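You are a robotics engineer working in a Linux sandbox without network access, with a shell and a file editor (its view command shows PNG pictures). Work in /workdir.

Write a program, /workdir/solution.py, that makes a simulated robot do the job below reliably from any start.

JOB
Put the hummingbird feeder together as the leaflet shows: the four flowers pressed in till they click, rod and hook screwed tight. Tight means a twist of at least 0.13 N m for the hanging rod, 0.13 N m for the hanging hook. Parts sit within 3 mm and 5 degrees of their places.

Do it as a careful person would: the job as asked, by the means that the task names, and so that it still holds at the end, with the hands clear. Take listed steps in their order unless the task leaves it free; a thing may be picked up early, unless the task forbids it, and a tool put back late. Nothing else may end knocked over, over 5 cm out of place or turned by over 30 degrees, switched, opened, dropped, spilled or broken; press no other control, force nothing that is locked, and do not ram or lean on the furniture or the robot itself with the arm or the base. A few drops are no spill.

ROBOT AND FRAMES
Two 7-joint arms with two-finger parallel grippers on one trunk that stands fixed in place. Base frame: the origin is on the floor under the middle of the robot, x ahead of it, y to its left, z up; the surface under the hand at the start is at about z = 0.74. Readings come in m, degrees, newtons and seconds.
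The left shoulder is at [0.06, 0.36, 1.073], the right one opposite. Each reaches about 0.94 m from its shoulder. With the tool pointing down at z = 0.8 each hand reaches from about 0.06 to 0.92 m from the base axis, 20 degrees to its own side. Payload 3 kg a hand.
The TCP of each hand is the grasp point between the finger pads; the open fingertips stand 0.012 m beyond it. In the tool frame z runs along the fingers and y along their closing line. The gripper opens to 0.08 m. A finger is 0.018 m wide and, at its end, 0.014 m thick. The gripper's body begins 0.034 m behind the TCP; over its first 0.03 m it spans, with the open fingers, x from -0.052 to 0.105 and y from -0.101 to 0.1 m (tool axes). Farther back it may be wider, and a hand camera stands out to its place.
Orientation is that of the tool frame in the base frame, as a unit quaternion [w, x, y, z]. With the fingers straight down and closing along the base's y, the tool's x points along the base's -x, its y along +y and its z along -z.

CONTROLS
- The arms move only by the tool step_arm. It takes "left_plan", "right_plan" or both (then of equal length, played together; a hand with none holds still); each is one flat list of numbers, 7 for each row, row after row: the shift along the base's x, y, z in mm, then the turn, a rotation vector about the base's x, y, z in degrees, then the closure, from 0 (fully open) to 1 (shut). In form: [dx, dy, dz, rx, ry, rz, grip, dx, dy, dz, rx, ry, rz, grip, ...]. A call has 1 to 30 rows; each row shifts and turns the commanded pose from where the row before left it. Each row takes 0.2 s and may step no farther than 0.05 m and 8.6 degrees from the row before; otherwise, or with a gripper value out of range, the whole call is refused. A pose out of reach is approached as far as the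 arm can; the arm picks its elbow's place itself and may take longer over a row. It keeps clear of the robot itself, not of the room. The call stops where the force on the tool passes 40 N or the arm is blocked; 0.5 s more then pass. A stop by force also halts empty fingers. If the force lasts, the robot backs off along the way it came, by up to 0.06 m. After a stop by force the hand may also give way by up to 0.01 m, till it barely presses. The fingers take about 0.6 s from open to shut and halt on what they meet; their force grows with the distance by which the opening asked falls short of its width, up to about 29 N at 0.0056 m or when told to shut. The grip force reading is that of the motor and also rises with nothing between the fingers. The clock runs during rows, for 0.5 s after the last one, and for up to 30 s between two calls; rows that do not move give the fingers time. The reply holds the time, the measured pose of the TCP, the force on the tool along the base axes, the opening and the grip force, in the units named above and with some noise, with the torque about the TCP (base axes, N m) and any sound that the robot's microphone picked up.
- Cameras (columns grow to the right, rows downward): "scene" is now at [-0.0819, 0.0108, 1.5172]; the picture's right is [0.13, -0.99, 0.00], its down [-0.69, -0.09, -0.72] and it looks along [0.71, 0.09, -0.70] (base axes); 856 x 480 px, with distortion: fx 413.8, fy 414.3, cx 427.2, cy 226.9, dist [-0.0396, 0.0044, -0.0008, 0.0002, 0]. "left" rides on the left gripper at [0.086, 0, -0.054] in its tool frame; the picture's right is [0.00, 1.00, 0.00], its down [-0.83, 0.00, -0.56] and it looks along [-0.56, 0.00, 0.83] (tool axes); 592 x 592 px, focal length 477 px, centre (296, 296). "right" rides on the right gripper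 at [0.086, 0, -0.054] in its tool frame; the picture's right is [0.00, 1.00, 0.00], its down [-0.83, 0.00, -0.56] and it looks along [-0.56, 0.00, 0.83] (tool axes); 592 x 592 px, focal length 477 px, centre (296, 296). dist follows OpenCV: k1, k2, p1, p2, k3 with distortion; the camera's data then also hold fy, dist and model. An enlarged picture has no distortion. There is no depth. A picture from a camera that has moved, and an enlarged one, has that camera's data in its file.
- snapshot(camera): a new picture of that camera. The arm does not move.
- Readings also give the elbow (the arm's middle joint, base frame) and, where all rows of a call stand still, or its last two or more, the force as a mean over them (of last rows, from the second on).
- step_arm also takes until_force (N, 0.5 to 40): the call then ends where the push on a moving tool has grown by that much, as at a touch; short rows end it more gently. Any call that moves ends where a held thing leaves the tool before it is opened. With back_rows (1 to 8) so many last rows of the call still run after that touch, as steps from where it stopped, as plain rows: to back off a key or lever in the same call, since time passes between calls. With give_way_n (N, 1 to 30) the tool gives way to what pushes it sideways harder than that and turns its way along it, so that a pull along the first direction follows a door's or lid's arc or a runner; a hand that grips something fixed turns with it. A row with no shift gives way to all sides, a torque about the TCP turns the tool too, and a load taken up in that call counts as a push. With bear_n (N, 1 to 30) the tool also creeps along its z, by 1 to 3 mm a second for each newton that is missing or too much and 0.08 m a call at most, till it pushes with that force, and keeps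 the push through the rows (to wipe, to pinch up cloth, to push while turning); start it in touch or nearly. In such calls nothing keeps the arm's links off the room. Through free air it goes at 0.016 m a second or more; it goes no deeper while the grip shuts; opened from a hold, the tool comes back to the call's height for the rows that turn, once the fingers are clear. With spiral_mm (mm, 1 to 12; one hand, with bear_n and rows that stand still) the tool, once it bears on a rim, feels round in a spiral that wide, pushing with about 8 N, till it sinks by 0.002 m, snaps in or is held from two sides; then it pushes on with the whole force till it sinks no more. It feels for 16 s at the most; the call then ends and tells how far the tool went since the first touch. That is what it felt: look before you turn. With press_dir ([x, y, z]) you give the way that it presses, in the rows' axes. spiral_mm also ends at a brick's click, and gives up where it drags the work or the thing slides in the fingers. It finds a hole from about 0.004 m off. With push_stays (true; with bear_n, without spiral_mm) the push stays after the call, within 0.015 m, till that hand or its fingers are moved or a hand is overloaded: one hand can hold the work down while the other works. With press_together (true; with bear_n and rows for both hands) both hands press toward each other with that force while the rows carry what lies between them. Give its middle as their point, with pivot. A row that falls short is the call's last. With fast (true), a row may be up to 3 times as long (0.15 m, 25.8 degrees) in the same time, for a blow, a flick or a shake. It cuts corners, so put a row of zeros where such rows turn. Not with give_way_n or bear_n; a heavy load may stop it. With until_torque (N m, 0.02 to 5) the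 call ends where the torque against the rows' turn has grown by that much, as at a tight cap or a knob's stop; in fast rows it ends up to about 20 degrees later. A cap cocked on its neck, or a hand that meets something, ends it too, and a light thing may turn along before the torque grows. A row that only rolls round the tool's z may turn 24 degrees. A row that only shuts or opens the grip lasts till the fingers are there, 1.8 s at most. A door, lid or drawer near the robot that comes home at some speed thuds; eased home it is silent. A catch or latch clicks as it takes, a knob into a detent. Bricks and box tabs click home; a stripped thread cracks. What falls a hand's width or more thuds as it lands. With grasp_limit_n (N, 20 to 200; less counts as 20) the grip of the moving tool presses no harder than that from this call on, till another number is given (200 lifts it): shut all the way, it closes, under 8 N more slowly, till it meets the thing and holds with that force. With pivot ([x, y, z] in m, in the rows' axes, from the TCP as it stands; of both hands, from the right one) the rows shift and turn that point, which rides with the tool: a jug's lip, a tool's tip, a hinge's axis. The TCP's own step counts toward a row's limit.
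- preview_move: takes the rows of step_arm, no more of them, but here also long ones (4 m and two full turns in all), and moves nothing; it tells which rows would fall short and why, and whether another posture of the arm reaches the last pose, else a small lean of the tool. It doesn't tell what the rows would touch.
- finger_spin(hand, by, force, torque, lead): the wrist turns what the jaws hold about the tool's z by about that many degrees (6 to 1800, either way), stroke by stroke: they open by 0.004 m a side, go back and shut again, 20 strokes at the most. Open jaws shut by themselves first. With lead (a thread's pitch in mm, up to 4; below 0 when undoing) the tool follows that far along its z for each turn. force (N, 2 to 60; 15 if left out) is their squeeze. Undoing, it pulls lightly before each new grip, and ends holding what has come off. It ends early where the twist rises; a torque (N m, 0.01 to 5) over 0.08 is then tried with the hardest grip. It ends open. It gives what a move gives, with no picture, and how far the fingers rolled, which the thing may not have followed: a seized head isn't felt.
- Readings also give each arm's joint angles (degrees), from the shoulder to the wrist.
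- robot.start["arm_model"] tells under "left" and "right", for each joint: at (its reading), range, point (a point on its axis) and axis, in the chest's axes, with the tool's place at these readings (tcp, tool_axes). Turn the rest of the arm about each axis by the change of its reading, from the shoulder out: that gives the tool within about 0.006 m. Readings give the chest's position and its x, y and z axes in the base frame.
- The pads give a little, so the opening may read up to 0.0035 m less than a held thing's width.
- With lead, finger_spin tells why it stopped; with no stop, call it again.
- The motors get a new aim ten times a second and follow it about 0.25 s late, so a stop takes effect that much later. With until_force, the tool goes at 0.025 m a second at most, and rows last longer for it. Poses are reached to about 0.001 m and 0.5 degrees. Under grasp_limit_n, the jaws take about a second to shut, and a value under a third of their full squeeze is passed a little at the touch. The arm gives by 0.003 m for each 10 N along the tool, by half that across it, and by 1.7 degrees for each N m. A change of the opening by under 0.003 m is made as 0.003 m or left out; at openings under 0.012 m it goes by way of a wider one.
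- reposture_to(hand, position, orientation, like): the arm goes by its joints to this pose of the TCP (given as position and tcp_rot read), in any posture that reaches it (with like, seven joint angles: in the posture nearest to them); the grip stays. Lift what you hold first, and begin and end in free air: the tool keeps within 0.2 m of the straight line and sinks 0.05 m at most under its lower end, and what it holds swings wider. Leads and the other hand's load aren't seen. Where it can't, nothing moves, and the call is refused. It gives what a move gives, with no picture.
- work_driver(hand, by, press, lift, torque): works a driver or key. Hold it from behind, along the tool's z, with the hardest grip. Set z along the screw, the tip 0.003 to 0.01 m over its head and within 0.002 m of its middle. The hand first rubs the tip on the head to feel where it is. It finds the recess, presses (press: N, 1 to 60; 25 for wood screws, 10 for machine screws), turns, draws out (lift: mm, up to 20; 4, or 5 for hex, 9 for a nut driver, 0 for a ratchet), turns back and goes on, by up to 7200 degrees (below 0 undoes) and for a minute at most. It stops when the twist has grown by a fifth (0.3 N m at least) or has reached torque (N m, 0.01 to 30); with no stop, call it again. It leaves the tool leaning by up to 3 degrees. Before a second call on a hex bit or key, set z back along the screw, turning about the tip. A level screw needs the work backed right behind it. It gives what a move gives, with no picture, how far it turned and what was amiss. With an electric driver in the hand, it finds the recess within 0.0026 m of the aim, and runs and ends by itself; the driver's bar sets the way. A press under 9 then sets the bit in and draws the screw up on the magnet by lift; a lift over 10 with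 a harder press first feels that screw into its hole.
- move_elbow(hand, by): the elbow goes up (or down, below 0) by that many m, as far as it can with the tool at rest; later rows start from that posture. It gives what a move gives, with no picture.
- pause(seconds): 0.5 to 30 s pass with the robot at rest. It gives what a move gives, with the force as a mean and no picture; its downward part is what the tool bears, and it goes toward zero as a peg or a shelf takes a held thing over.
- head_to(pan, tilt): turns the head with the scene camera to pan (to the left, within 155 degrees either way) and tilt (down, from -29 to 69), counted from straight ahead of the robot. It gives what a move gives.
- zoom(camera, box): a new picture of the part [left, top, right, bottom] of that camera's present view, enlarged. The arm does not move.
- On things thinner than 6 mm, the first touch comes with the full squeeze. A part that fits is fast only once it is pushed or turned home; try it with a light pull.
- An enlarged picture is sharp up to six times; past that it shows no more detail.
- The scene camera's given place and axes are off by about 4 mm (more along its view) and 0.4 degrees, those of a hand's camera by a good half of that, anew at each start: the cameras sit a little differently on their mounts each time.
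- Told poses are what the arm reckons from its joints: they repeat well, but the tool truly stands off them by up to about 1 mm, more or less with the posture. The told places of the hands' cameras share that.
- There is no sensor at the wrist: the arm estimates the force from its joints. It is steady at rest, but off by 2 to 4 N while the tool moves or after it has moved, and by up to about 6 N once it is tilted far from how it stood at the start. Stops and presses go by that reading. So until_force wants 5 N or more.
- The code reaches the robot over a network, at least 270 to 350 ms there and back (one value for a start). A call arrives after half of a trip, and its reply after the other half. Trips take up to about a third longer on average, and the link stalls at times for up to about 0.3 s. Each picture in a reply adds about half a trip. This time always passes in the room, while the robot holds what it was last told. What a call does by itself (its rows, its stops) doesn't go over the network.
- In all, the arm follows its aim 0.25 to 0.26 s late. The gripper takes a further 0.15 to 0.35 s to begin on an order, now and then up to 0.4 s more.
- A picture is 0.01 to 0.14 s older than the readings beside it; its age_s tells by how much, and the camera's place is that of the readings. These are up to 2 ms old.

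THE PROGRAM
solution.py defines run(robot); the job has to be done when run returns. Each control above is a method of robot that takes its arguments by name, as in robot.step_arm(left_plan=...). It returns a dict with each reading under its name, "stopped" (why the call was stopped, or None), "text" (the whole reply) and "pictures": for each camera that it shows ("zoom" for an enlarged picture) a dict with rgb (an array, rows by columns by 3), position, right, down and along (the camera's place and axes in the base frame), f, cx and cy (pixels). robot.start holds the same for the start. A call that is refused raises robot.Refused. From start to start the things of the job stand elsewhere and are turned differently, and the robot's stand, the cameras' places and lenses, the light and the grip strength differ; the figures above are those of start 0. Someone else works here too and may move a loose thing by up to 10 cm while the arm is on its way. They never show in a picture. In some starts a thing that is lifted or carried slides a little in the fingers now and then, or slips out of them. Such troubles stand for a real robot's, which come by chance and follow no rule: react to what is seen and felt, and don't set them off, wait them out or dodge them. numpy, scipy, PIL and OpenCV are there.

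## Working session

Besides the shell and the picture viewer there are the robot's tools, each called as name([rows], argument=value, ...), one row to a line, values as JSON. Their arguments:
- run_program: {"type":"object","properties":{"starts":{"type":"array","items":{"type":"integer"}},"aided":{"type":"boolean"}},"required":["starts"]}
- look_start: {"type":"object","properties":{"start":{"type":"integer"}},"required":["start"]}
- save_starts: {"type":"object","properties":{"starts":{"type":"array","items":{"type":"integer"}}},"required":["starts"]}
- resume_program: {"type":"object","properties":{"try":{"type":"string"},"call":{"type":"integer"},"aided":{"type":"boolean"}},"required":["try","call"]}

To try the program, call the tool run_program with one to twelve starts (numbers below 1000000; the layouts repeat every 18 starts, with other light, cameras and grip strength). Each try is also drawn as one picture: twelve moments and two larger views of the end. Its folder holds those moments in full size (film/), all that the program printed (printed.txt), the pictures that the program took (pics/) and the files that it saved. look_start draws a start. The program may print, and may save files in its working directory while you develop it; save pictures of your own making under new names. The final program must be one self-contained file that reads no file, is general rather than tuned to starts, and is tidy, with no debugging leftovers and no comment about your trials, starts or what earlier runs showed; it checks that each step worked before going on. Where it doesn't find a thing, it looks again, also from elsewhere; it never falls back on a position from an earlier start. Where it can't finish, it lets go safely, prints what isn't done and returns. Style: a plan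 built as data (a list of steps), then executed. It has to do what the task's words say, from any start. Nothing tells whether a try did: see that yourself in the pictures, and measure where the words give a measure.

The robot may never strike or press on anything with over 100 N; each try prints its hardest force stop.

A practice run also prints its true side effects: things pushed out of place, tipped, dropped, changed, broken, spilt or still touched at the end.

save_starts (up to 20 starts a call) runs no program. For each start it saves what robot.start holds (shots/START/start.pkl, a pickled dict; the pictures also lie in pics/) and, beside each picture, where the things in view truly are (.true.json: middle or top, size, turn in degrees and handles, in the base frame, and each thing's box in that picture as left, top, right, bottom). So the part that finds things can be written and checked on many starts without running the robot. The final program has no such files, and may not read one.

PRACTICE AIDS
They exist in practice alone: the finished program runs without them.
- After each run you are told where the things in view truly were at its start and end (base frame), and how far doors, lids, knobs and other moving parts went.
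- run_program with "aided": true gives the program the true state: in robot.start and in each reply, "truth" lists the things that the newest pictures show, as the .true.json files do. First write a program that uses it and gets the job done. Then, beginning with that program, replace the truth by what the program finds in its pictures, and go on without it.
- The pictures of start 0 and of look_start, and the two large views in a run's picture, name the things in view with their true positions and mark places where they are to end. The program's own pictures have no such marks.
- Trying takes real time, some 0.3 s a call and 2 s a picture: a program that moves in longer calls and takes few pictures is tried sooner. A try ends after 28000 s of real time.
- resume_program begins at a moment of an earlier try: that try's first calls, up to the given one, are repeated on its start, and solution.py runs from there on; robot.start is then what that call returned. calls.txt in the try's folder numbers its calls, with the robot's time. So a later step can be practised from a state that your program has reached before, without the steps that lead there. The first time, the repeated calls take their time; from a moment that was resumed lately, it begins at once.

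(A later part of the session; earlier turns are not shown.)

```bash
cd /workdir; cat dev/p7*.py; cat dev/x_log.py
```

```text
# ---------------------------------------------------------------- choosing grips, postures and paths

class Hold:
    """Grips on one section of a part, as poses of the TCP in the part's frame, and what they are good for.

    From a grip the part can be mounted, or passed to the other hand, or only be shifted to a better spot.
    """

    def __init__(self, use, width, play, grips, costs):
        self.use, self.grips, self.costs = use, grips, costs
        self.width, self.opening, self.least = width * MM, (width + play) * MM, max(width - 4.5, 1.5) * MM
        self.boxes = gripper_boxes(self.opening, self.width)


def across(use, width, play, level, tilts, below=False, spins=range(0, 360, 15), backs=(0, 2, 4), cost=0):
    """The jaws close across the part's axis; the fingers reach to `level` on it, from above or from below (mm)."""
    tilt, spin, back = grid(tilts, spins, backs).reshape(-1, 3).T
    R, side = turn(Y, tilt) @ DOWN, np.where(tilt < 0, -1, 1)
    corner = np.outer(side * np.interp(np.abs(tilt), [0, 20, 45, 70, 90], [9, 4.5, 0.5, -4, -8]), X)
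    offset = np.einsum("nij,nj->ni", R, np.c_[-9 * side, 0 * side, 12 + back])
    grips = pose(UP * level * MM, turn(UP, spin) @ turn(X, 180 * below)) @ pose((corner - offset) * MM, R)
    return Hold(use, width, play, grips, cost + 0.25 * back + (use == "mount") * (tilt / 55) ** 2)


def through_loop():
    """One finger dips into the hook's loop, and the jaws pinch the wire."""
    bearing, face, flip, tilt, lean, depth = grid(range(-50, 161, 10), (-90, 90), (90, 270), (-20, -10, 0, 10, 20),
                                                  (-12, 0, 12), (2, 3, 4)).reshape(-1, 6).T
    wires = pose(UP * 43 * MM, turn(Y, -bearing)) @ pose(X * 13.2 * MM, turn(X, face) @ turn(UP, flip))
    grips = wires @ pose(R=turn(Y, tilt) @ turn(X, lean)) @ pose(np.outer(depth - 12, UP) * MM)
    return Hold("shift", 7.6, 5.4, grips, 0.4 * (4.5 - depth) ** 2 + (tilt / 15) ** 2 + (lean / 12) ** 2)


def end_to_end():
    """The jaws close on the hook's foot and on the top of its loop."""
    spin, flip, lean, depth = grid(range(0, 360, 10), (90, 270), (-8, -4, 0, 4, 8), (2, 3.5, 5)).reshape(-1, 4).T
    grips = pose(UP * 30 * MM, turn(UP, spin) @ turn(Y, 90) @ turn(UP, flip) @ turn(X, lean))
    return Hold("shift", 60, 7, grips @ pose(np.outer(12 - depth, UP) * MM, DOWN), 5 - depth / 2)


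HOLDS = {
    DISH: [across("mount", 13.5, 16, 35.5, range(-30, 31, 10), backs=[0])],
    COVER: [across("mount", 29, 16, 15.5, range(-20, 21, 10), backs=[0])],
    FLOWER: [across("mount", 16, 8, 14.5, range(-30, 51, 10)),
             across("pass", 8.8, 8, 7.1, range(-60, 91, 10), below=True, backs=(0, 2)),
             across("shift", 16, 8, 14.5, (-90, -75, -60, -45, 60, 75, 90))],
    ROD: [across("mount", 20.7, 10, 86, [0], backs=[0]), across("pass", 5.4, 11, 38, (-90, -80, -70, -60)),
          across("shift", 20.7, 10, 80, (-30, -20, -10, 10, 20, 30, 40), backs=[0]),
          across("shift", 20.7, 10, 76, (-90, 90))],
    MOAT: [across("mount", 49.5, 10, 7, range(-30, 41, 10)), across("pass", 49.5, 10, 18, range(-40, 91, 10), below=True)],
    HOOK: [across("mount", 4, 12, 41.5, [0], spins=(0, 180), backs=[0]),
           across("pass", 21.8, 7, 0, (-90, -85), spins=range(0, 360, 10), backs=(0, 2, 4, 5)),
           across("pass", 21.8, 7, 14, (60, 70, 80), below=True, spins=range(0, 360, 10)),
           across("pass", 21.8, 7, 8, (70, 80, 90), below=True, spins=range(0, 360, 6), cost=1.5),
           across("shift", 4, 12, 41.5, (-30, -15, 15, 30), spins=(0, 180), backs=[0]), through_loop(), end_to_end()],
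}
TURNING = (HOLDS[ROD][0], HOLDS[HOOK][0])
DETOURS = {"mount": 0, "pass": 3, "shift": 9}
APPROACH = 0.05
AMPLE, SCANT = 0.035, 0.012
Option = namedtuple("Option", "cost index pose posture")
Pickup = namedtuple("Pickup", "cost hand thing hold grip use posture")
Meeting = namedtuple("Meeting", "cost giver taker hold grip")


def tightness(gaps, ample=6 * MM):
    """What it costs to pass that close to something."""
    return np.where(gaps > ample / 8, 6 * np.maximum(1 - gaps / ample, 0) ** 2, np.inf)


def raised(T, height):
    return shifted(T, np.multiply.outer(np.maximum(height - place(T)[..., 2], 0), UP))


def spun(poses, step=15):
    """The poses, each turned in steps about the vertical through it."""
    poses = np.reshape(poses, (-1, 1, 4, 4))
    return pose(place(poses), turn(UP, np.arange(0, 360, step)) @ axes(poses)).reshape(-1, 4, 4)


class Planner:
    """Picks the cheapest of many candidate poses; moves nothing."""

    def __init__(self, scene, hands):
        self.scene, self.hands, self.misses = scene, hands, Counter()

    def other(self, hand):
        return self.hands[hand is self.hands[0]]

    def clearance(self, poses, costs, boxes, obstacles, ample=6 * MM):
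        """The costs of the poses, with their nearness to the table and to the obstacles added."""
        costs = costs + tightness(self.scene.room(poses, boxes) * 1.5, ample)
        possible = np.isfinite(costs)
        costs[possible] += tightness(box_gaps(poses[possible], boxes, obstacles), ample)
        return costs

    def options(self, hand, poses, costs, links=None, shell=None):
        """The poses that the arm reaches, clear of another arm's links and shell; the cheapest first."""
        stretch = norm(place(backed(poses, 0.207)) - hand.arm.points[0])
        order = np.argsort(costs + np.maximum(stretch - 0.7, 0) * 20 + (stretch > 0.81) * 1e3)[:120]
        order = order[np.isfinite(costs[order])]
        if not len(order):
            return []
        q, room = hand.arm.postures(poses[order])
        total = costs[order] + np.where(room > 3, 25 / (np.abs(room) + 3), np.inf)
        if links is not None:
            gaps = ball_gaps(hand.arm.balls(q), np.vstack([links, shell]))
            total += tightness(np.minimum(gaps, box_gaps(poses[order], hand.boxes(), links)) - 0.02, 0.05)
        return [Option(total[i], order[i], poses[order[i]], q[i]) for i in np.argsort(total) if np.isfinite(total[i])]

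    def pickups(self, thing):
        """The best few ways for either hand to take a loose thing."""
        obstacles, own, found = self.scene.obstacles(thing.middle, but=thing), balls(thinned(thing.cloud, 3 * MM), 0), []
        for hold in HOLDS[thing.shape]:
            poses = thing.pose @ hold.grips
            slant = angle(axis(poses), -UP)
            costs = self.clearance(poses, np.where(slant < 78, hold.costs + (slant / 70) ** 2, np.inf), hold.boxes, obstacles)
            for moved, boxes, others in ((shifted(poses, UP * 0.02), hold.boxes, obstacles), (poses, hold.boxes[2:], own)):
                costs[np.isinf(self.clearance(moved, costs, boxes, others))] = np.inf
            costs += DETOURS[hold.use] + 3 * self.misses[hold]
            for hand in self.hands:
                found += [Pickup(best.cost, hand, thing, hold, hold.grips[best.index], hold.use, best.posture)
                          for best in self.options(hand, poses, costs)[:12:4]]
        return found

    def pickup(self, things, seats):
        """The cheapest way to take one of the things; a grip from which it can't go on serves to shift it."""
        best = None
        for way in sorted((way for thing in things for way in self.pickups(thing)), key=lambda way: way.cost):
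            if best and way.cost > best.cost - 1:
                break
            onward = (self.delivery(way.hand, way.hold, inverse(way.grip), seats) if way.use == "mount" else
                      self.meeting(way.hand, way.thing.shape, way.hold, inverse(way.grip)) if way.use == "pass" else None)
            way = (way._replace(cost=way.cost + onward.cost) if onward else
                   way._replace(cost=way.cost + 2 + DETOURS["shift"] - DETOURS[way.use], use="shift"))
            best = min(best or way, way, key=lambda way: way.cost)
        return best

    def delivery(self, hand, hold, seat, seats):
        """The best pose of the tool for setting its load onto one of the seats; its camera looks toward the other hand."""
        poses = spun(seats) @ inverse(seat)
        costs = self.clearance(poses, 0.4 * (1 - hand.side * axes(poses)[:, 1, 0]), hold.boxes,
                               self.scene.obstacles(place(seats).mean(0)))
        return min(self.options(hand, poses, costs), default=None,
                   key=lambda option: option.cost + (hold in TURNING) * max(240 - hand.arm.spare(option.posture), 0) / 25)

    def meeting(self, giver, shape, given, seat):
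        """Poses in which the other hand can take the giver's load by its final hold."""
        taker, hold = self.other(giver), HOLDS[shape][0]
        fingers = balls(carry(inverse(seat), box_points(given.boxes, 5 * MM)), 0)
        grips = hold.grips[hold.costs < 0.01]
        beside = tightness(box_gaps(grips, hold.boxes, fingers) - 3 * MM, 8 * MM)
        if np.isinf(beside).all():
            return None
        azimuth, slant, spin, y, z = grid(taker.side * np.array([50, 90, 130]), (10, 40, 70, 100), range(0, 360, 30),
                                          (-0.15, -0.03), (0.9, 0.97, 1.04)).reshape(-1, 5).T
        parts = pose(np.c_[0 * y + self.scene.near + 0.18, y, z], turn(UP, azimuth) @ turn(Y, slant) @ turn(UP, spin))
        obstacles, poses = self.scene.obstacles()[::3], parts @ inverse(seat)
        costs = (z - 0.9) * 6 + (angle(axis(poses), -giver.side * Y - UP) / 60) ** 2 + (slant / 110) ** 2
        costs[np.argsort(costs)[400:]] = np.inf
        costs = self.clearance(poses, costs, given.boxes, obstacles, 0.06)
        found = []
        for offer in self.options(giver, poses, costs)[:24:2]:
            takes = parts[offer.index] @ grips
            shell = balls(carry(offer.pose, box_points(given.boxes, 0.03)), 0)
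            costs = self.clearance(takes, beside, hold.boxes, obstacles, 0.06)
            for take in self.options(taker, takes, costs, giver.arm.balls(offer.posture)[0], shell)[:1]:
                found.append(Meeting(offer.cost + take.cost, offer, take, hold, grips[take.index]))
        return min(found, key=lambda meeting: meeting.cost, default=None)

    def lookout(self, worker, points):
        """A pose from which the other hand's camera sees the points past the worker, across the worker's own view."""
        watcher, focus = self.other(worker), points.mean(0)
        azimuth, elevation, distance = grid(range(0, 360, 15), (18, 26, 36), (0.27, 0.34)).reshape(-1, 3).T
        R = tool(azimuth, elevation - 44)
        eyes = focus + turn(UP, azimuth) @ turn(Y, -elevation) @ X * distance[:, None]
        poses = np.concatenate([[watcher.pose], pose(eyes - R @ place(CAMERA), R)])
        costs = self.clearance(poses, 0, gripper_boxes(WIDE), np.vstack([self.scene.obstacles()[::2], worker.shell()]), 0.07)
        screens, own = worker.screens()[4:], place(worker.pose @ CAMERA) - focus
        for i in np.flatnonzero(np.isfinite(costs)):
            camera = poses[i] @ CAMERA
            way = place(camera) - focus
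            hidden = np.any([blocked(place(camera), points, *screen) for screen in screens], 0)
            costs[i] += (12 * hidden.mean() + ((angle(way, own) - 95) / 35) ** 2 + (angle(axis(camera), -way) / 22) ** 4
                         + 5 * norm(way) + ((angle(way, UP) - 62) / 15) ** 2 + 0.7 * (i > 0))
        options = self.options(watcher, poses, costs, worker.links(), worker.shell())
        return next((option for option in options[:12] if self.route(watcher, option.pose, option.posture, SCANT)), None)

    def stretch(self, spots):
        """How far spots on the table lie from the farther shoulder."""
        return np.max([norm((spots - hand.arm.points[0])[:, :2]) for hand in self.hands], 0)

    def resting(self, hand):
        """The best pose of the tool for setting its load on the table: upright if the grip allows, else as it lay before."""
        thing, obstacles = hand.load, self.scene.obstacles()
        spots, gaps = self.scene.free_spots(thing.shape.radius, np.arange(-0.3, 0.47, 0.02))
        costs = (tightness(gaps, 0.09) + 30 * np.maximum(self.stretch(spots) - 0.7, 0) + 3 * norm(spots[:, :2] - [0.62, 0]))
        best = np.argsort(costs)[:120:6]
        for rest, drop in ((axes(upright(thing.pose)), 0), (hand.taken, 0), (hand.taken, 0.004), (hand.taken, 0.015)):
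            lift = UP * (drop - (thing.shape.corners @ rest.T)[:, 2].min())
            poses = spun(pose(spots[best] + lift, rest), 20) @ inverse(hand.seat)
            for option in self.options(hand, poses, self.clearance(poses, np.repeat(costs[best], 18), hand.hold.boxes, obstacles)):
                return option

    def route(self, hand, goal, posture, ample=AMPLE):
        """Poses and postures by which the arm gets to the goal: straight out, across by its joints, straight in."""
        other, boxes = self.other(hand), hand.boxes()
        things, arm = self.scene.obstacles(but=hand.load), np.vstack([other.links(), other.shell()[::2]])

        def apart(postures):
            return np.minimum(box_gaps(hand.arm.forward(postures)[0], boxes, arm), ball_gaps(hand.arm.balls(postures), arm))

        least = min(apart(hand.joints)[0] - 2 * MM, 0.02)
        if apart(posture)[0] < least:
            return None
        exits, entries = ([T, backed(T, 0.08), shifted(T, hand.side * Y * 0.12), shifted(T, -X * 0.12)] for T in (hand.pose, goal))
        for entry, way_out, height in product(entries, exits, (0, 0.86, 0.92, 0.98, 1.05)):
            ends = raised(np.array([way_out, entry]), height)
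            q, room = hand.arm.solve(ends, [hand.joints, posture])
            if room[1] < 0:
                continue
            path = np.vstack([np.linspace(hand.joints, q[0], 7), np.linspace(*q, 35), np.linspace(q[1], posture, 7)])
            poses = hand.arm.forward(path)[0]
            way = np.r_[0, np.cumsum(norm(np.diff(carry(poses, box_points(boxes)), axis=0)).max(1))]
            gaps = np.minimum(box_gaps(poses, boxes, things), self.scene.room(poses, boxes))
            need = np.minimum(np.minimum(gaps[0] + 3 * ample * way, gaps[-1] + 3 * ample * (way[-1] - way)), ample) - 2 * MM
            if np.all(gaps >= need) and apart(path).min() > least:
                return ends, q




# ================================================================ development only
import pickle, traceback, functools, os
np.set_printoptions(precision=4,suppress=True,linewidth=200)
G=dict(n=0,depth=0,B=None,k=0)
def now(): return f"[{G['n']:4d} {float(G['B'].link.state['clock']) if G['B'] else 0:6.1f}]"
def say(*a):
    with open('log.txt','a') as f: f.write(now()+' '*(G['depth']+1)+' '.join(str(x) for x in a)+'\n')
_print=print
def print(*a,**k):
    say('##',*a)
    if not str(a[0]).startswith('Done'): _print(now(),*a)
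def mm(v): return np.round(np.asarray(v)/MM,1).tolist()
def desc(T): return f"{mm(place(T))} t{angle(axis(T),UP):.1f} h{heading(axes(T)@X):.0f}"
_call=Link.call
def call(self,control,**kw):
    try: r=_call(self,control,**kw)
    except Refusal as e: say('REFUSED',str(e)[:200]); raise
    G['n']+=1
    if self.state['clock']>LIMIT: _print('LIMIT'); raise SystemExit
    extra=[l for l in r['text'].split('\n') if l and not l.startswith(('left','right','chest','head ','clock','picture','The picture'))]
    if (r['stopped'] or any('heard' in l for l in extra)) :
        h='left' if 'left_plan' in kw or kw.get('hand')=='left' else 'right'
        say('  ~',control,h,{k:v for k,v in kw.items() if 'plan' not in k and k not in('like','position','orientation','hand')},' | '.join(extra).replace('the force on the tool changed by as much as was asked','force').split('; the commanded')[0][:150],'F',r.get(h+'_force'),'at',mm(r.get(h+'_position')))
    return r
Link.call=call
def overlay(name,views,items):
    ims=[]
    for view in views:
        im=(255*(np.clip(view.rgb[:,:,::-1],0,255)/255.)**0.8).astype(np.uint8).copy()
        for shape,T in items:
            for pts,n,ft in edges(shape,T,view):
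                for u in view.project(pts): cv2.circle(im,tuple(np.round(u*16).astype(int)),12,(255,255,0),-1,cv2.LINE_AA,4)
        ims.append(cv2.resize(im,(592,592)))
    cv2.imwrite(f"v{G['n']:04d}_{name}.jpg",np.hstack(ims))
def dump(name,**kw):
    def lite(v):
        v=copy.copy(v); v.features={}; v.rgb=cv2.imencode('.png',np.clip(v.rgb*.8,0,255).astype(np.uint8))[1]; return v.__dict__
    kw['views']=[[lite(v) for v in vs] for vs in kw['views']]
    pickle.dump(kw,open(f"d{G['n']:04d}_{name}.pkl",'wb'))
def traced(cls,name,show=None):
    f=getattr(cls,name)
    @functools.wraps(f)
    def g(self,*a,**k):
        tag=' '.join(x.name if isinstance(x,(Hand,Shape)) else x.shape.name if isinstance(x,Thing) else '' for x in a).strip()
        if show is None: say(name,tag)
        G['depth']+=1
        try: r=f(self,*a,**k)
        finally: G['depth']-=1
        if show: say(name,tag,'->',show(r,self,*a))
        return r
    setattr(cls,name,g)
for n in 'survey hand_over put_down recover park start_thread come_over regain_feeder leave'.split(): traced(Builder,n)
traced(Builder,'find_feeder',lambda r,s,*a:(r,s.scene.feeder and desc(s.scene.feeder[-1].pose)))
traced(Builder,'overlook',lambda r,s,c,az:(c[:2],[h.calibrated for h in s.hands]))
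traced(Builder,'stroke',lambda r,s,h,p,d,f:f"{d:.0f} push {f} spin {r} part {desc(p.pose)} spare {h.spare:.0f} az {h.azimuth:.0f} {angles(s)}")
def angles(B):
    if 'truth' not in B.link.state: return ''
    t={x['name'].split()[-1]:x for x in B.link.state['truth']}; y=lambda k:t[k]['yaw'] if k in t else np.nan
    return f"TRUE at {mm(t['cover']['centre'])[:2] if 'cover' in t else ''} cover {y('cover')} rod-cover {wrapped(y('rod')-y('cover'))} hook-cover {wrapped(y('hook')-y('cover'))}"
traced(Builder,'travel',lambda r,s,h,*a:f"{mm(place(h.pose))} t{angle(axis(h.pose),-UP):.0f} az{h.azimuth:.0f} q{h.joints.round().astype(int).tolist()}")
traced(Builder,'insert',lambda r,s,st:f"load {desc(r[0].load.pose)} seat {desc(r[1].pose)}")
traced(Hand,'take',lambda r,s,*a:f"{s.opening/MM:.1f}")
traced(Scene,'add',lambda r,s,t:desc(t.pose))
traced(Planner,'pickup',lambda w,s,*a:w and f"{w.hand.name} {w.use} hold{HOLDS[w.thing.shape].index(w.hold)} cost {w.cost:.1f} {desc(w.thing.pose)}")
traced(Planner,'meeting',lambda w,s,*a:w and f"cost {w.cost:.1f}")
traced(Planner,'lookout',lambda w,s,*a:w and f"cost {w.cost:.1f}")
_best=best_fit
def best_fit(shape,starts,views,*how,**o):
    f=_best(shape,starts,views,*how,**o); G['last']=(shape,starts,views,how,o,f); return f
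_locate=Builder.locate
def locate(self,thing,views,starts,doubt,slack=0.05):
    before=thing.pose
    try: _locate(self,thing,views,starts,doubt,slack)
    finally:
        shape,st,_,how,o,f=G['last']; hand=min(self.hands,key=lambda h:norm(place(h.pose@h.mount)-views[0].eye)); d=inverse(hand.pose)
        say('sight',hand.name,shape.name,f'v{len(views)}s{len(starts)}',f'{f.score:.2f} moved(tool)',mm(carry(d@f.pose,shape.middle)-carry(d@before,shape.middle)),f'{angle(axis(before),axis(f.pose)):.1f}deg',desc(f.pose))
        overlay('sight_'+shape.name,f.views,[(shape,f.pose)])
        dump('sight',views=[views],shape=shape.name,starts=st,doubt=doubt,pose=f.pose,hand=hand.pose,slack=slack)
Builder.locate=locate
_compare=Builder.compare
def compare(self,hand,part,base):
    p0,b0=part.pose,base.pose
    fits=_compare(self,hand,part,base)
    say('compare',part.shape.name,f'{fits[0].score:.2f} {fits[1].score:.2f} part',desc(fits[0].pose),'by',mm(place(fits[0].pose)-place(p0)),'base',desc(fits[1].pose),'by',mm(place(fits[1].pose)-place(b0)))
    overlay('compare_'+part.shape.name,fits[1].views,[(base.shape,fits[1].pose),(part.shape,fits[0].pose)])
    dump('compare',views=[f.views for f in fits],shapes=[part.shape.name,base.shape.name],starts=[p0,b0],poses=[f.pose for f in fits],hand=hand.pose)
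    return fits
Builder.compare=compare
SHAPES={s.name:s for s in (FLOWER,ROD,HOOK,MOAT,COVER,DISH,BOARD)}
class Pk(pickle.Pickler):
    def persistent_id(s,o):
        if isinstance(o,Shape): return ('shape',o.name)
        if isinstance(o,Hold): return next(('hold',k.name,v.index(o)) for k,v in HOLDS.items() if o in v)
        if isinstance(o,Link): return ('link',)
        if isinstance(o,type) and o.__name__ in ('Thing','Scene','Hand','Arm'): return ('class',o.__name__)
class Un(pickle.Unpickler):
    def persistent_load(s,p): return SHAPES[p[1]] if p[0]=='shape' else HOLDS[SHAPES[p[1]]][p[2]] if p[0]=='hold' else s.link if p[0]=='link' else globals()[p[1]]
def truths(B,names):
    if 'truth' not in B.link.state: return
    B.link.call('snapshot',camera='scene'); B.link.call('pause',seconds=.5)
    for t in B.link.state['truth']:
        if any(n in t['name'] for n in names): say('   TRUTH',t['name'],mm(t['centre']),'yaw',t.get('yaw'),'tilt',t.get('tilt'))
_carry=carry_out
def carry_out(B,step):
    G['B']=B; k=[s is step for s in PLAN].index(True)
    if k<RESUME[1]: return True
    Pk(open(f'state{k}.pkl','wb')).dump((B.scene,B.hands,B.link.state['arm_model'],G['n']))
    say('=====',k,step.text)
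    try: ok=_carry(B,step)
    except Exception:
        _print(traceback.format_exc()[-900:]); raise SystemExit
    truths(B,[step.shape.name,'dish'])
    if k>=STOP: raise SystemExit
    return ok
RESUME=(None,0); STOP=99; LIMIT=1500
_run=run
def run(robot):
    try:
        if not RESUME[0]: return _run(robot)
        link=Link(robot); u=Un(open(f'{RESUME[0]}/state{RESUME[1]}.pkl','rb')); u.link=link
        B=Builder.__new__(Builder); B.link=link; B.scene,B.hands,link.state['arm_model'],G['n']=u.load(); G['B']=B
        B.planner=Planner(B.scene,B.hands); B.other=B.planner.other; link.call('pause',seconds=.5)
        for step in PLAN:
            if not carry_out(B,step): break
        for hand in B.hands: B.park(hand)
    except SystemExit: pass
```

```bash
cd /workdir; sed -n 1,290p dev/p8*.py
```

```text
# ---------------------------------------------------------------- doing the work

SWEEPS = [((0.73, 0.28), (130, -130)), ((0.73, -0.1), (130, -130)), ((0.62, 0.08), (130, -130)),
          ((0.68, -0.22), (150, -100)), ((0.74, 0.1), (115, -155)), ((0.64, -0.08), (115, -155)), ((0.66, 0.32), (115, -155))]
HELD = (2, 2, 2, 10, 10, 10)
HOVER = 0.014
LOOSE = 0.045
POKES = [0 * X, 0 * X, *around(X * 1.2 * MM, 5), *around(X * 2.2 * MM, 7)]
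# Pushes on a screw (N). The feeder's friction on the table holds about 0.012 N m of twist for each newton.
LIGHT, FIRM, HARD = 7, 16, 23


class Builder:
    """The skills of the two hands."""

    def __init__(self, robot):
        self.link = Link(robot)
        self.hands = [Hand(self.link, name) for name in HANDS]
        self.scene = Scene(near_edge(robot.start["pictures"]["scene"]))
        self.planner = Planner(self.scene, self.hands)
        self.other = self.planner.other

    # ------------------------------------------------------------ getting about

    def go(self, hand, goal, posture, ample):
        """Takes a hand to a pose in free air, if there is a way with that much room; tells whether there was."""
        q, room = hand.arm.postures(goal) if posture is None else hand.arm.solve(goal, posture)
        if room[0] < 0:
            raise Trouble(f"a pose is out of the {hand.name} hand's reach")
        if norm(np.r_[difference(hand.pose, goal)] / np.repeat([2 * MM, 1], 3)) < 1:
            return True
        route = self.planner.route(hand, goal, q[0], ample)
        if not route:
            return False
        (start, end), postures = route
        if norm(place(start) - place(hand.pose)) > 3 * MM:
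            hand.move(start, pace=0.035)
        try:
            hand.repose(end, postures[1])
        except Refusal:
            for between in np.linspace(*postures, 4)[1:]:
                hand.repose(hand.arm.forward(between)[0][0], between)
        if norm(place(goal) - place(end)) > 3 * MM and hand.move(goal)["stopped"]:
            raise Trouble(f"the {hand.name} hand met something on its way")
        return True

    def travel(self, hand, goal, posture=None, yielding=True):
        """Takes a hand to a pose in free air; where there is no way, the other arm (if `yielding`) or this one is parked first."""
        other = self.other(hand) if yielding else None
        for parked, ample in ((None, AMPLE), (other, AMPLE), (hand, AMPLE), (other, SCANT), (hand, SCANT)):
            if parked:
                self.go(parked, self.parking(parked), None, ample)
            if self.go(hand, goal, posture, ample):
                return
        raise Trouble(f"there is no free way for the {hand.name} arm")

    def parking(self, hand):
        return pose([0.42, hand.side * 0.55, 1.02], DOWN)

    def park(self, hand, yielding=True):
        self.travel(hand, self.parking(hand), yielding=yielding)

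    def withdraw(self, hand, opening):
        hand.jaws(opening)
        hand.move(backed(hand.pose, APPROACH))

    # ------------------------------------------------------------ finding things

    def overlook(self, centre, azimuths):
        """Two pictures of the table round a centre, from two sides."""
        pairs = sorted(zip(self.hands, azimuths), key=lambda pair: pair[0].side * (place(pair[0].pose)[1] - centre[1]))
        for first, (hand, azimuth) in zip((True, False), pairs):
            if not hand.load:
                hand.jaws(WIDE)
            self.travel(hand, pose(centre + turn(UP, azimuth) @ [0.2, 0, 0.375], tool(azimuth)), yielding=first)
        for hand in self.hands:
            if not hand.calibrated and not hand.load:
                hand.calibrate()
            if hand.balance is None:
                hand.balance_colours()
        return [hand.look() for hand in self.hands]

    def sweeps(self, feeder_first, skipped=0):
        """Centres and azimuths from which to overlook the table; the first ones may be left till last."""
        scene = self.scene
        skipped += bool(scene.mounted(COVER))
        sweeps = SWEEPS[skipped:] + SWEEPS[:skipped]
        if feeder_first and scene.feeder:
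            sweeps = [(np.maximum(place(scene.feeder[0].pose)[:2], (0.6, -1)), (130, -130)), *sweeps]
        return [(np.array([*centre, TABLE]), azimuths) for centre, azimuths in sweeps]

    def survey(self, step, feeder_first=True, skipped=0):
        """Finds the feeder, the board and all loose parts anew, from further places till none is missing."""
        scene = self.scene
        scene.unseen, scene.board, scene.loose = scene.besides(*scene.feeder), None, []
        for centre, azimuths in self.sweeps(feeder_first, skipped):
            try:
                views = self.overlook(centre, azimuths)
            except Trouble:
                continue
            if self.find_feeder(views, centre) and feeder_first:
                self.find_on_seats(step)
            for shape in {DISH, COVER, BOARD}.intersection(scene.missing()):
                found = scene.find_cover(views, centre) if shape is COVER else scene.find_big(shape, views, centre)
                if found is not None and abs(place(found)[1] - centre[1]) < 0.24:
                    scene.add(Thing(shape, found))
            if scene.board or centre[1] < 0.2:
                self.find_small(views, centre)
            scene.note_bare(views)
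            if not scene.missing():
                break
        scene.unseen = []

    def close_ups(self, point, radius, colour):
        return [hand.look(point, radius).among(self.scene.things, colour, point) for hand in self.hands]

    def find_on_seats(self, step):
        """Looks whether the step's part already stands on one of its seats."""
        shape = step.shape
        for seat in self.seats(step):
            if shape in self.scene.missing() and all(norm(place(seat) - place(t.pose)) > 0.01 for t in self.scene.loose):
                views = self.close_ups(carry(seat, shape.middle), shape.radius + 0.02, shape.colour)
                starts = [seat @ pose(UP * lift * MM, turn(UP, spin)) for lift in (0, 5) for spin in range(0, shape.repeat or 1, 20)]
                found = best_fit(shape, starts, views, (3, 3, 4, 3, 3, 20))
                if found.score > 0.55 and in_view(shape, found):
                    self.scene.add(Thing(shape, found.pose))

    def find_small(self, views, centre):
        """Looks closely at every lump of a missing part's colour."""
        scene = self.scene
        for colour in ("yellow", "red"):
            tried = []
            while shapes := {shape for shape in scene.missing() if shape.colour == colour and shape is not COVER}:
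                middles = [(lump.min(0) + lump.max(0)) / 2 for lump in lumps(colour, views, centre, scene.things)]
                point = next((p for p in middles if all(norm(p - q) > 0.015 for q in tried)), None)
                if point is None:
                    break
                tried.append(point)
                thing = recognise(shapes, self.close_ups(point, max(shape.radius for shape in shapes) + 0.025, colour), point)
                if thing and scene.credible(thing):
                    scene.add(thing)

    def find_feeder(self, views, centre, load=None):
        """Takes up the feeder's place and turn from pictures in which it may have moved; tells whether it showed."""
        scene = self.scene
        if not scene.feeder:
            return False
        base = (scene.mounted(COVER) or scene.feeder)[0]
        found = scene.find_big(base.shape, views, centre, place(base.pose)[2])
        if found is None:
            return False
        scene.shift_feeder(base, pose(place(found), axes(base.pose)))
        if base.shape is COVER:
            scene.turn_feeder(views, 180, load)
        return True

    def glimpse(self, hand, thing):
        """A close picture of a thing from the hand's own camera."""
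        view = hand.look(thing.middle, thing.shape.radius + 0.012)
        view.screens += self.other(hand).screens()
        return view.among(self.scene.besides(thing), thing.shape.colour, thing.middle)

    def locate(self, thing, views, starts, doubt, slack=0.05):
        """Brings a thing's pose up to date from close pictures."""
        found = best_fit(thing.shape, starts, views, doubt, slack=slack)
        if found.score < SURE:
            raise Trouble(f"the {thing.shape.name} is not where it should be")
        thing.pose = found.pose

    def sight(self, hand, thing, doubt):
        self.locate(thing, [self.glimpse(hand, thing)], hand.nudged(thing.pose), doubt)

    def sight_load(self, hand):
        """Finds how the load sits in the fingers, in which it may have slid or swung."""
        load, views = hand.load, [self.glimpse(hand, hand.load)]
        unmoved = fit(load.shape, load.pose, views, HELD, slack=0.05).score > 0.7
        self.locate(load, views, [load.pose] if unmoved else hand.slips(), HELD)
        hand.seat = inverse(hand.pose) @ load.pose

    def compare(self, hand, part, base):
        """Fits a part and the base that it goes on in pictures of both hands; returns their fits."""
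        watcher, scene = self.other(hand), self.scene
        views = [hand.look(), watcher.look(carry(part.pose, UP * 5 * MM), max(part.shape.radius, 0.05) + 0.01)]
        views[1].screens += hand.screens()
        things, doubts = (part, base), ((3, 3, 3, 8, 8, 8), (4, 4, 1, 0.3, 0.3, 4))
        for reaches in ((6, 5, 4, 3, 2), (2, 1.5, 1, 0.7, 0.7)):
            sets = [[view.among([t for t in {*scene.things, part} if t is not thing], thing.shape.colour, part.middle)
                     for view in views] for thing in things]
            fits = fit_together([t.shape for t in things], [t.pose for t in things], sets, doubts, reaches, (0.05, 2.5))
            if reaches[0] > 2:
                part.pose, views = fits[0].pose, fits[0].views
                scene.shift_feeder(base, fits[1].pose)
                if base.shape is COVER:
                    scene.turn_feeder(views, 45, part)
        return fits

    # ------------------------------------------------------------ taking and passing parts

    def close_in(self, hand, thing, hold, grip):
        """Goes from the approach pose onto a thing and shuts the jaws."""
        goal = thing.pose @ grip
        hand.settle(backed(goal, 0.03))
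        hand.move(goal, until_force=7)
        if norm(place(goal) - place(hand.pose)) > 3 * MM:
            hand.move(goal, until_force=7)
        try:
            if norm(place(goal) - place(hand.pose)) > 3 * MM:
                raise Trouble(f"the {hand.name} hand met something short of the {thing.shape.name}")
            hand.take(thing, hold, grip)
        except Trouble:
            self.planner.misses[hold] += 1
            raise

    def grasp(self, things, step):
        """Takes hold of one of the things where it lies; returns how."""
        way = self.planner.pickup(things, self.seats(step))
        if way is None:
            raise Trouble(f"no {step.shape.name} is in sight and within reach")
        way.hand.jaws(way.hold.opening)
        self.travel(way.hand, backed(way.thing.pose @ way.grip, APPROACH), way.posture)
        self.sight(way.hand, way.thing, (3, 3, 2, 3, 3, 3))
        self.close_in(way.hand, way.thing, way.hold, way.grip)
        self.scene.loose.remove(way.thing)
        return way

    def fetch(self, step):
        """Gets a loose part of the step's shape into a hand that can mount it; returns that hand."""
        for _ in range(3):
            way = self.grasp([thing for thing in self.scene.loose if thing.shape is step.shape], step)
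            way.hand.step(UP * 0.05, pace=0.008)
            if step.base:
                self.sight_load(way.hand)
            if way.use != "shift":
                return way.hand if way.use == "mount" else self.hand_over(way.hand)
            self.put_down(way.hand)
            self.survey(step, feeder_first=False)
        raise Trouble(f"the {step.shape.name} offers no grip by which to mount it")

    def hand_over(self, giver):
        taker, thing = self.other(giver), giver.load
        meeting = self.planner.meeting(giver, thing.shape, giver.hold, giver.seat)
        if meeting is None:
            raise Trouble(f"the hands cannot meet to pass the {thing.shape.name}")
        self.travel(giver, meeting.giver.pose, meeting.giver.posture)
        taker.jaws(meeting.hold.opening)
        self.travel(taker, backed(meeting.taker.pose, APPROACH), meeting.taker.posture, yielding=False)
        seen, views = Thing(thing.shape, thing.pose), [self.glimpse(hand, thing) for hand in (taker, giver)]
        self.locate(seen, views, giver.slips() + taker.nudged(thing.pose), (3, 3, 3, 10, 10, 10), (0.05, 1.5))
        self.close_in(taker, seen, meeting.hold, meeting.grip)
        self.withdraw(giver, giver.hold.opening)
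        return taker

    def put_down(self, hand):
        """Sets the load on a free spot of the table."""
        thing, best = hand.load, self.planner.resting(hand)
        if best is None:
            raise Trouble(f"there is no place to put the {thing.shape.name} down")
        self.travel(hand, shifted(best.pose, UP * 0.02), best.posture)
        hand.step(-UP * 0.021, until_force=6)
        self.scene.loose.append(thing)
        self.withdraw(hand, hand.hold.opening)

    def recover(self):
        """Frees both hands, from whatever state they are in."""
        for hand in sorted(self.hands, key=lambda hand: hand.load is not None):
            if hand.load in self.scene.feeder or hand.load and all(h.load for h in self.hands):
                self.withdraw(hand, hand.hold.opening)
            elif hand.load:
                hand.step(UP * 0.04)
            elif box_gaps(hand.pose[None], hand.boxes(), np.vstack([self.scene.obstacles(), self.other(hand).shell()]))[0] < 0.02:
                self.withdraw(hand, hand.opening + 8 * MM if hand.closure < 1 or hand.opening > MM else 0)
        for hand in self.hands:
            if hand.load:
                self.put_down(hand)

    # ------------------------------------------------------------ mounting parts

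    def seats(self, step):
        """The poses in which the step's part may end."""
        scene = self.scene
        if step.base is None:
            dish = next((thing for thing in scene.loose if thing.shape is DISH), None)
            spots, gaps = scene.free_spots(0.096, np.arange(0, 0.24, 0.01), but=dish)
            stretch = self.planner.stretch(spots)
            return pose(spots[[np.argmax(np.minimum(gaps, 0.08) - 0.1 * stretch - np.maximum(stretch - 0.74, 0))]])
        seats = scene.mounted(step.base)[0].pose @ pose(np.array(step.seats) * MM)
        return np.array([T for T in seats if all(norm(place(T) - place(t.pose)) > 0.01 for t in scene.mounted(FLOWER))])

    def bring(self, hand, step):
        """Carries the load to above a seat; returns that seat."""
```

```bash
cd /workdir; sed -n 291,560p dev/p8*.py
```

```text
        seats = self.seats(step)
        best = self.planner.delivery(hand, hand.hold, hand.seat, seats)
        if best is None:
            raise Trouble(f"the {hand.name} hand cannot bring the {step.shape.name} to its place")
        self.travel(hand, shifted(best.pose, UP * (step.rim * MM + HOVER)), best.posture)
        return seats[np.argmin(norm(place(seats) - place(hand.load.pose)))]

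    def watch(self, hand, seat):
        """Sets the other hand where its camera sees the load and its seat."""
        watcher, part = self.other(hand), hand.load
        points = np.vstack([carry(part.pose, part.shape.sparse[part.shape.sparse[:, 2] < 0.025]),
                            place(seat) + circle(0.02, 0.01, n=16)])
        best = self.planner.lookout(hand, points)
        if best is None:
            raise Trouble(f"the {watcher.name} hand finds no place to watch from")
        watcher.jaws(WIDE)
        self.travel(watcher, best.pose, best.posture, yielding=False)

    def align(self, hand, base, offset):
        """Brings the load upright over its seat on the base; returns the seat as seen, or None if that isn't near."""
        for _ in range(4):
            held, found = self.compare(hand, hand.load, base)
            if held.score < SURE:
                self.sight_load(hand)
                continue
            hand.seat, seat = inverse(hand.pose) @ held.pose, carry(found.pose, offset)
            if found.score < SURE * 0.75 or norm((seat - place(held.pose))[:2]) > 0.015:
                return None
            goal = pose([*seat[:2], place(held.pose)[2]], axes(upright(held.pose))) @ inverse(hand.seat)
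            shift, spin = difference(hand.pose, goal)
            if norm(shift) < 3 * MM and norm(spin) < 2.5:
                return seat
            hand.settle(goal)
        raise Trouble(f"the {hand.load.shape.name} does not line up with the {base.shape.name}")

    def regain_feeder(self, hand):
        """Looks for the feeder, with the load kept in the hand."""
        hand.step(UP * 0.04)
        for centre, azimuths in self.sweeps(feeder_first=True):
            if self.find_feeder(self.overlook(centre, azimuths), centre, hand.load):
                return
        raise Trouble("the feeder is not where it was")

    def seated(self, thing, step, height):
        """Whether a thing stands upright on one of the step's seats, at the most so many mm too high."""
        gaps = place(thing.pose) - place(self.seats(step))
        return (thing.shape is step.shape and angle(axis(thing.pose), UP) < 5
                and np.any((norm(gaps[:, :2]) < 6 * MM) & (gaps[:, 2] < height * MM)))

    def insert(self, step):
        """Gets the part into its seat; returns the hand, which still holds it, and the part as it will be when home."""
        for thing in self.scene.loose:
            if self.seated(thing, step, step.entered + 2):
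                return self.grasp([thing], step).hand, self.homed(thing, step)
        hand, base = self.fetch(step), self.scene.mounted(step.base)[0]
        offset = None
        for poke in POKES:
            if offset is None:
                seat = self.bring(hand, step)
                offset = place(inverse(base.pose) @ seat)
                self.watch(hand, seat)
            seat = self.align(hand, base, offset)
            if seat is None:
                self.regain_feeder(hand)
                offset = None
                continue
            above = pose(seat + poke + UP * (step.rim * MM + 3 * MM), axes(upright(hand.load.pose))) @ inverse(hand.seat)
            hand.move(shifted(above, UP * 2 * MM), until_force=10)
            if norm(place(above) - place(hand.pose)) > 5 * MM:
                raise Trouble(f"the {step.shape.name} met something above its place")
            hand.settle(above)
            for _ in range(2):
                hand.step(-UP * (place(hand.load.pose)[2] - seat[2] + MM), until_force=6)
                if place(hand.load.pose)[2] - seat[2] < step.entered * MM:
                    return hand, self.homed(hand.load, step)
            hand.move(shifted(above, UP * (HOVER - 3 * MM)))
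        raise Trouble(f"the {step.shape.name} does not go onto the {step.base.name}")

    def homed(self, thing, step):
        """The thing as it is when it is home in the nearest seat."""
        seats = place(self.seats(step))
        return Thing(thing.shape, pose(seats[np.argmin(norm(seats - place(thing.pose)))], axes(upright(thing.pose))))

    def leave(self, hand, part, step):
        """Lets go of a part and checks that it stays in its seat."""
        self.withdraw(hand, hand.hold.opening)
        seen = Thing(part.shape, part.pose)
        self.sight(hand, seen, (2, 2, 2, 3, 3, 8))
        if not self.seated(seen, step, 2.2):
            raise Trouble(f"the {part.shape.name} does not sit in its place")
        self.scene.feeder.append(self.homed(seen, step))

    def set_out(self, step):
        """Sets the dish where both hands can work on it."""
        hand = self.fetch(step)
        dish, seat = hand.load, self.bring(hand, step)
        hand.step(-UP * (place(dish.pose)[2] - TABLE + 2 * MM), until_force=6)
        self.withdraw(hand, hand.hold.opening)
        dish.pose = seat
        self.sight(hand, dish, STANDING)
        self.scene.feeder.append(dish)

    def set_on(self, step):
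        """Lays a part on its seat."""
        self.leave(*self.insert(step), step)

    def press_in(self, step):
        """Presses a part into its seat till it clicks; one that was in already stays silent under the hardest push."""
        self.link.heard = ""
        hand, part = self.insert(step)
        for force in (18, 26, 35):
            hand.step(-UP * 0.02, pace=0.002, until_force=force)
            if "snap" in self.link.heard or "click" in self.link.heard:
                self.scene.feeder.append(part)
                return self.withdraw(hand, hand.hold.opening)
        self.leave(hand, part, step)

    # ------------------------------------------------------------ screwing

    def screw_on(self, step):
        """Screws a part down till the whole feeder turns along with it, at last under a firm push against the table."""
        if not self.scene.mounted(step.shape):
            self.start_thread(self.insert(step)[0])
        part = self.scene.mounted(step.shape)[0]
        hand = self.come_over(part)
        for _ in range(30):
            spin = self.stroke(hand, part, 225 if hand.spare > 240 else 135, LIGHT)
            if abs(spin) > 8 and self.seated(part, step, 1.6) and abs(self.stroke(hand, part, 45, FIRM)) > 12:
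                self.stroke(hand, part, 45, HARD)
                return self.withdraw(hand, LOOSE)
        raise Trouble(f"the {part.shape.name} does not get tight")

    def start_thread(self, hand):
        """Turns the part as far as the wrist goes, so that its thread takes before it is let go."""
        part = hand.load
        self.park(self.other(hand), False)
        hand.roll(-np.clip(hand.spare - 15, 5, 230), about=place(part.pose), bear_n=LIGHT, press_dir=[0, 0, -1])
        self.scene.feeder.append(part)
        self.withdraw(hand, LOOSE)

    def come_over(self, part):
        """Sets a hand round a part on the feeder, with open jaws and its wrist wound back."""
        poses = upright(part.pose) @ HOLDS[part.shape][0].grips
        found = [(option.cost + 3 * norm(place(hand.pose) - part.middle) + abs(hand.arm.spare(option.posture) - 80) / 50, hand, option)
                 for hand in self.hands for option in self.planner.options(hand, poses, np.zeros(len(poses)))]
        if not found:
            raise Trouble(f"the {part.shape.name} is out of reach")
        _, hand, best = min(found, key=lambda entry: entry[0])
        self.park(self.other(hand))
        hand.jaws(LOOSE)
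        self.travel(hand, backed(best.pose, APPROACH), best.posture)
        self.sight_screw(hand, part)
        hand.move(shifted(self.screw_grip(hand, part), UP * 5 * MM), until_force=9)
        if norm(place(hand.pose) - place(self.screw_grip(hand, part))) > 0.02:
            raise Trouble(f"the {hand.name} hand met something short of the {part.shape.name}")
        self.rewind(hand, part)
        return hand

    def screw_grip(self, hand, part):
        """The upright grip on a part that is nearest to the hand's pose."""
        spin = wrapped(heading(axes(part.pose) @ X) - hand.azimuth, 180) if part.shape.repeat else 0
        return pose(carry(part.pose, place(HOLDS[part.shape][0].grips[0])), tool(hand.azimuth + spin))

    def sight_screw(self, hand, part, earlier=()):
        """Checks that a part stands on its thread; only with an earlier view does its height show. Returns the views."""
        views = [self.glimpse(hand, part), *earlier]
        starts = [T @ pose(R=turn(UP, spin)) for T in hand.nudged(part.pose) for spin in ((0, 20) if part.shape.repeat else (0,))]
        try:
            self.locate(part, views, starts, (3, 3, 1 if earlier else 0.05, 1, 1, 10), 0.3 if earlier else 0.05)
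        except Trouble:
            self.scene.feeder.remove(part)
            self.scene.loose.append(part)
            raise
        part.pose = upright(part.pose)
        return views

    def rewind(self, hand, part):
        """Turns the open hand back by half a turn, with a look from either side; returns how far the feeder has turned."""
        scene, views = self.scene, self.sight_screw(hand, part)
        if hand.spare < 160:
            hand.roll(180, first=place(self.screw_grip(hand, part)) - place(hand.pose) + UP * 8 * MM)
            self.sight_screw(hand, part, views)
        seen, cover = part.pose, scene.mounted(COVER)[0]
        scene.shift_feeder(cover, pose(place(seen), axes(cover.pose)))
        spin = scene.turn_feeder([hand.look()], 45)
        part.pose = seen
        return spin

    def stroke(self, hand, part, degrees, push):
        """One turn of the part under a push; returns how far the feeder turned along."""
        hand.move(self.screw_grip(hand, part))
        hand.take(part, HOLDS[part.shape][0], HOLDS[part.shape][0].grips[0])
        if push == LIGHT:
            hand.roll(-degrees, bear_n=push)
        else:
            hand.rows([STILL] * 4 + [(0 * X, -UP * degrees / 12)] * 12 + [STILL], bear_n=push)
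            hand.rows([STILL] * 8, bear_n=3)
        hand.jaws(LOOSE)
        return self.rewind(hand, part)


# ---------------------------------------------------------------- the plan

# seats: places on the base; rim: height over the seat at which the part first meets the base; entered: height at
# which it is surely in (all mm).
Step = namedtuple("Step", "text skill shape base seats rim entered", defaults=(None, None, 0, 0))
PLAN = [
    Step("set the dish out", Builder.set_out, DISH),
    Step("put the cover on the dish", Builder.set_on, COVER, DISH, [(0, 0, 28)], rim=22, entered=3),
    *(Step(f"press in flower {number}", Builder.press_in, FLOWER, COVER, PORTS, rim=8.6, entered=4)
      for number in (1, 2, 3, 4)),
    Step("screw the rod on", Builder.screw_on, ROD, COVER, [(0, 0, 24)], rim=12, entered=9),
    Step("slip the ant moat onto the rod", Builder.set_on, MOAT, ROD, [(0, 0, 94)], rim=35, entered=3),
    Step("screw the hook on", Builder.screw_on, HOOK, ROD, [(0, 0, 119)], rim=10, entered=7.5),
]
ATTEMPTS = 7


def patiently(action):
    """Repeats an action that may be interrupted by further trouble."""
    for _ in range(3):
        try:
            return action()
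        except Trouble as trouble:
            print(f"  {trouble}")


def carry_out(builder, step):
    builder.planner.misses.clear()
    for attempt in range(ATTEMPTS):
        try:
            if attempt or not builder.scene.things:
                builder.survey(step, skipped=max(attempt - 1, 0))
            step.skill(builder, step)
            return True
        except Trouble as trouble:
            print(f"{step.text}: {trouble}")
            patiently(builder.recover)
    return False


def run(robot):
    builder = Builder(robot)
    for hand in builder.hands:
        hand.calibrate()
    for number, step in enumerate(PLAN):
        if not carry_out(builder, step):
            print("Not done:", "; ".join(later.text for later in PLAN[number:]))
            break
        print("Done:", step.text)
    for hand in builder.hands:
        patiently(lambda: builder.park(hand))
```

```bash
cd /workdir; cp -r dev/bak4 /tmp/ 2>/dev/null; mkdir -p dev/bak5; cp dev/p[1-8]_*.py dev/x_log.py dev/bak5/; ls runs | tail -16; cat runs/04[0-2]*/log.txt | grep -o "heard[^|F]*" | sort | uniq -c | sort -rn; cat dev/e5.py; cat runs/043*/log.txt | tail -40
```

```text
041_start28
041_start29
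041_start30
042_start36
042_start37
042_start38
042_start39
042_start43
042_start46
042_start48
042_start49
042_start50
042_start51
042_start52
042_start53
043_start36
     94 heard: snap 

def run(robot):
    link=Link(robot); u=Un(open('/workdir/runs/042_start36/state8.pkl','rb')); u.link=link
    scene,hands,link.state['arm_model'],n=u.load(); link.call('pause',seconds=.5); h=hands[1]; h.closure=1-LOOSE/WIDE; h.load=None
    def show(t): _print(t,'z',mm(place(h.pose))[2],'F',h.read('force'),'T',h.read('wrist_torque'),'open',round(h.opening/MM,1),'grip',h.read('finger_force'),'az',round(h.azimuth,1),link.state['stopped'])
    show('start')
    h.step(UP*3.5*MM); h.jaws(0); h.rows([STILL]*3); show('shut')
    for k in range(8):
        h.step(-UP*MM); show(f'down {k+1}')
    for k in range(5):
        h.rows([(0*X,-UP*3)]*3+[STILL]*3); show(f'turn {9*k+9}')
    h.step(UP*8*MM); show('up')
    h.jaws(LOOSE); h.rows([STILL]*3); show('open')cat: 'runs/043*/log.txt': No such file or directory
```

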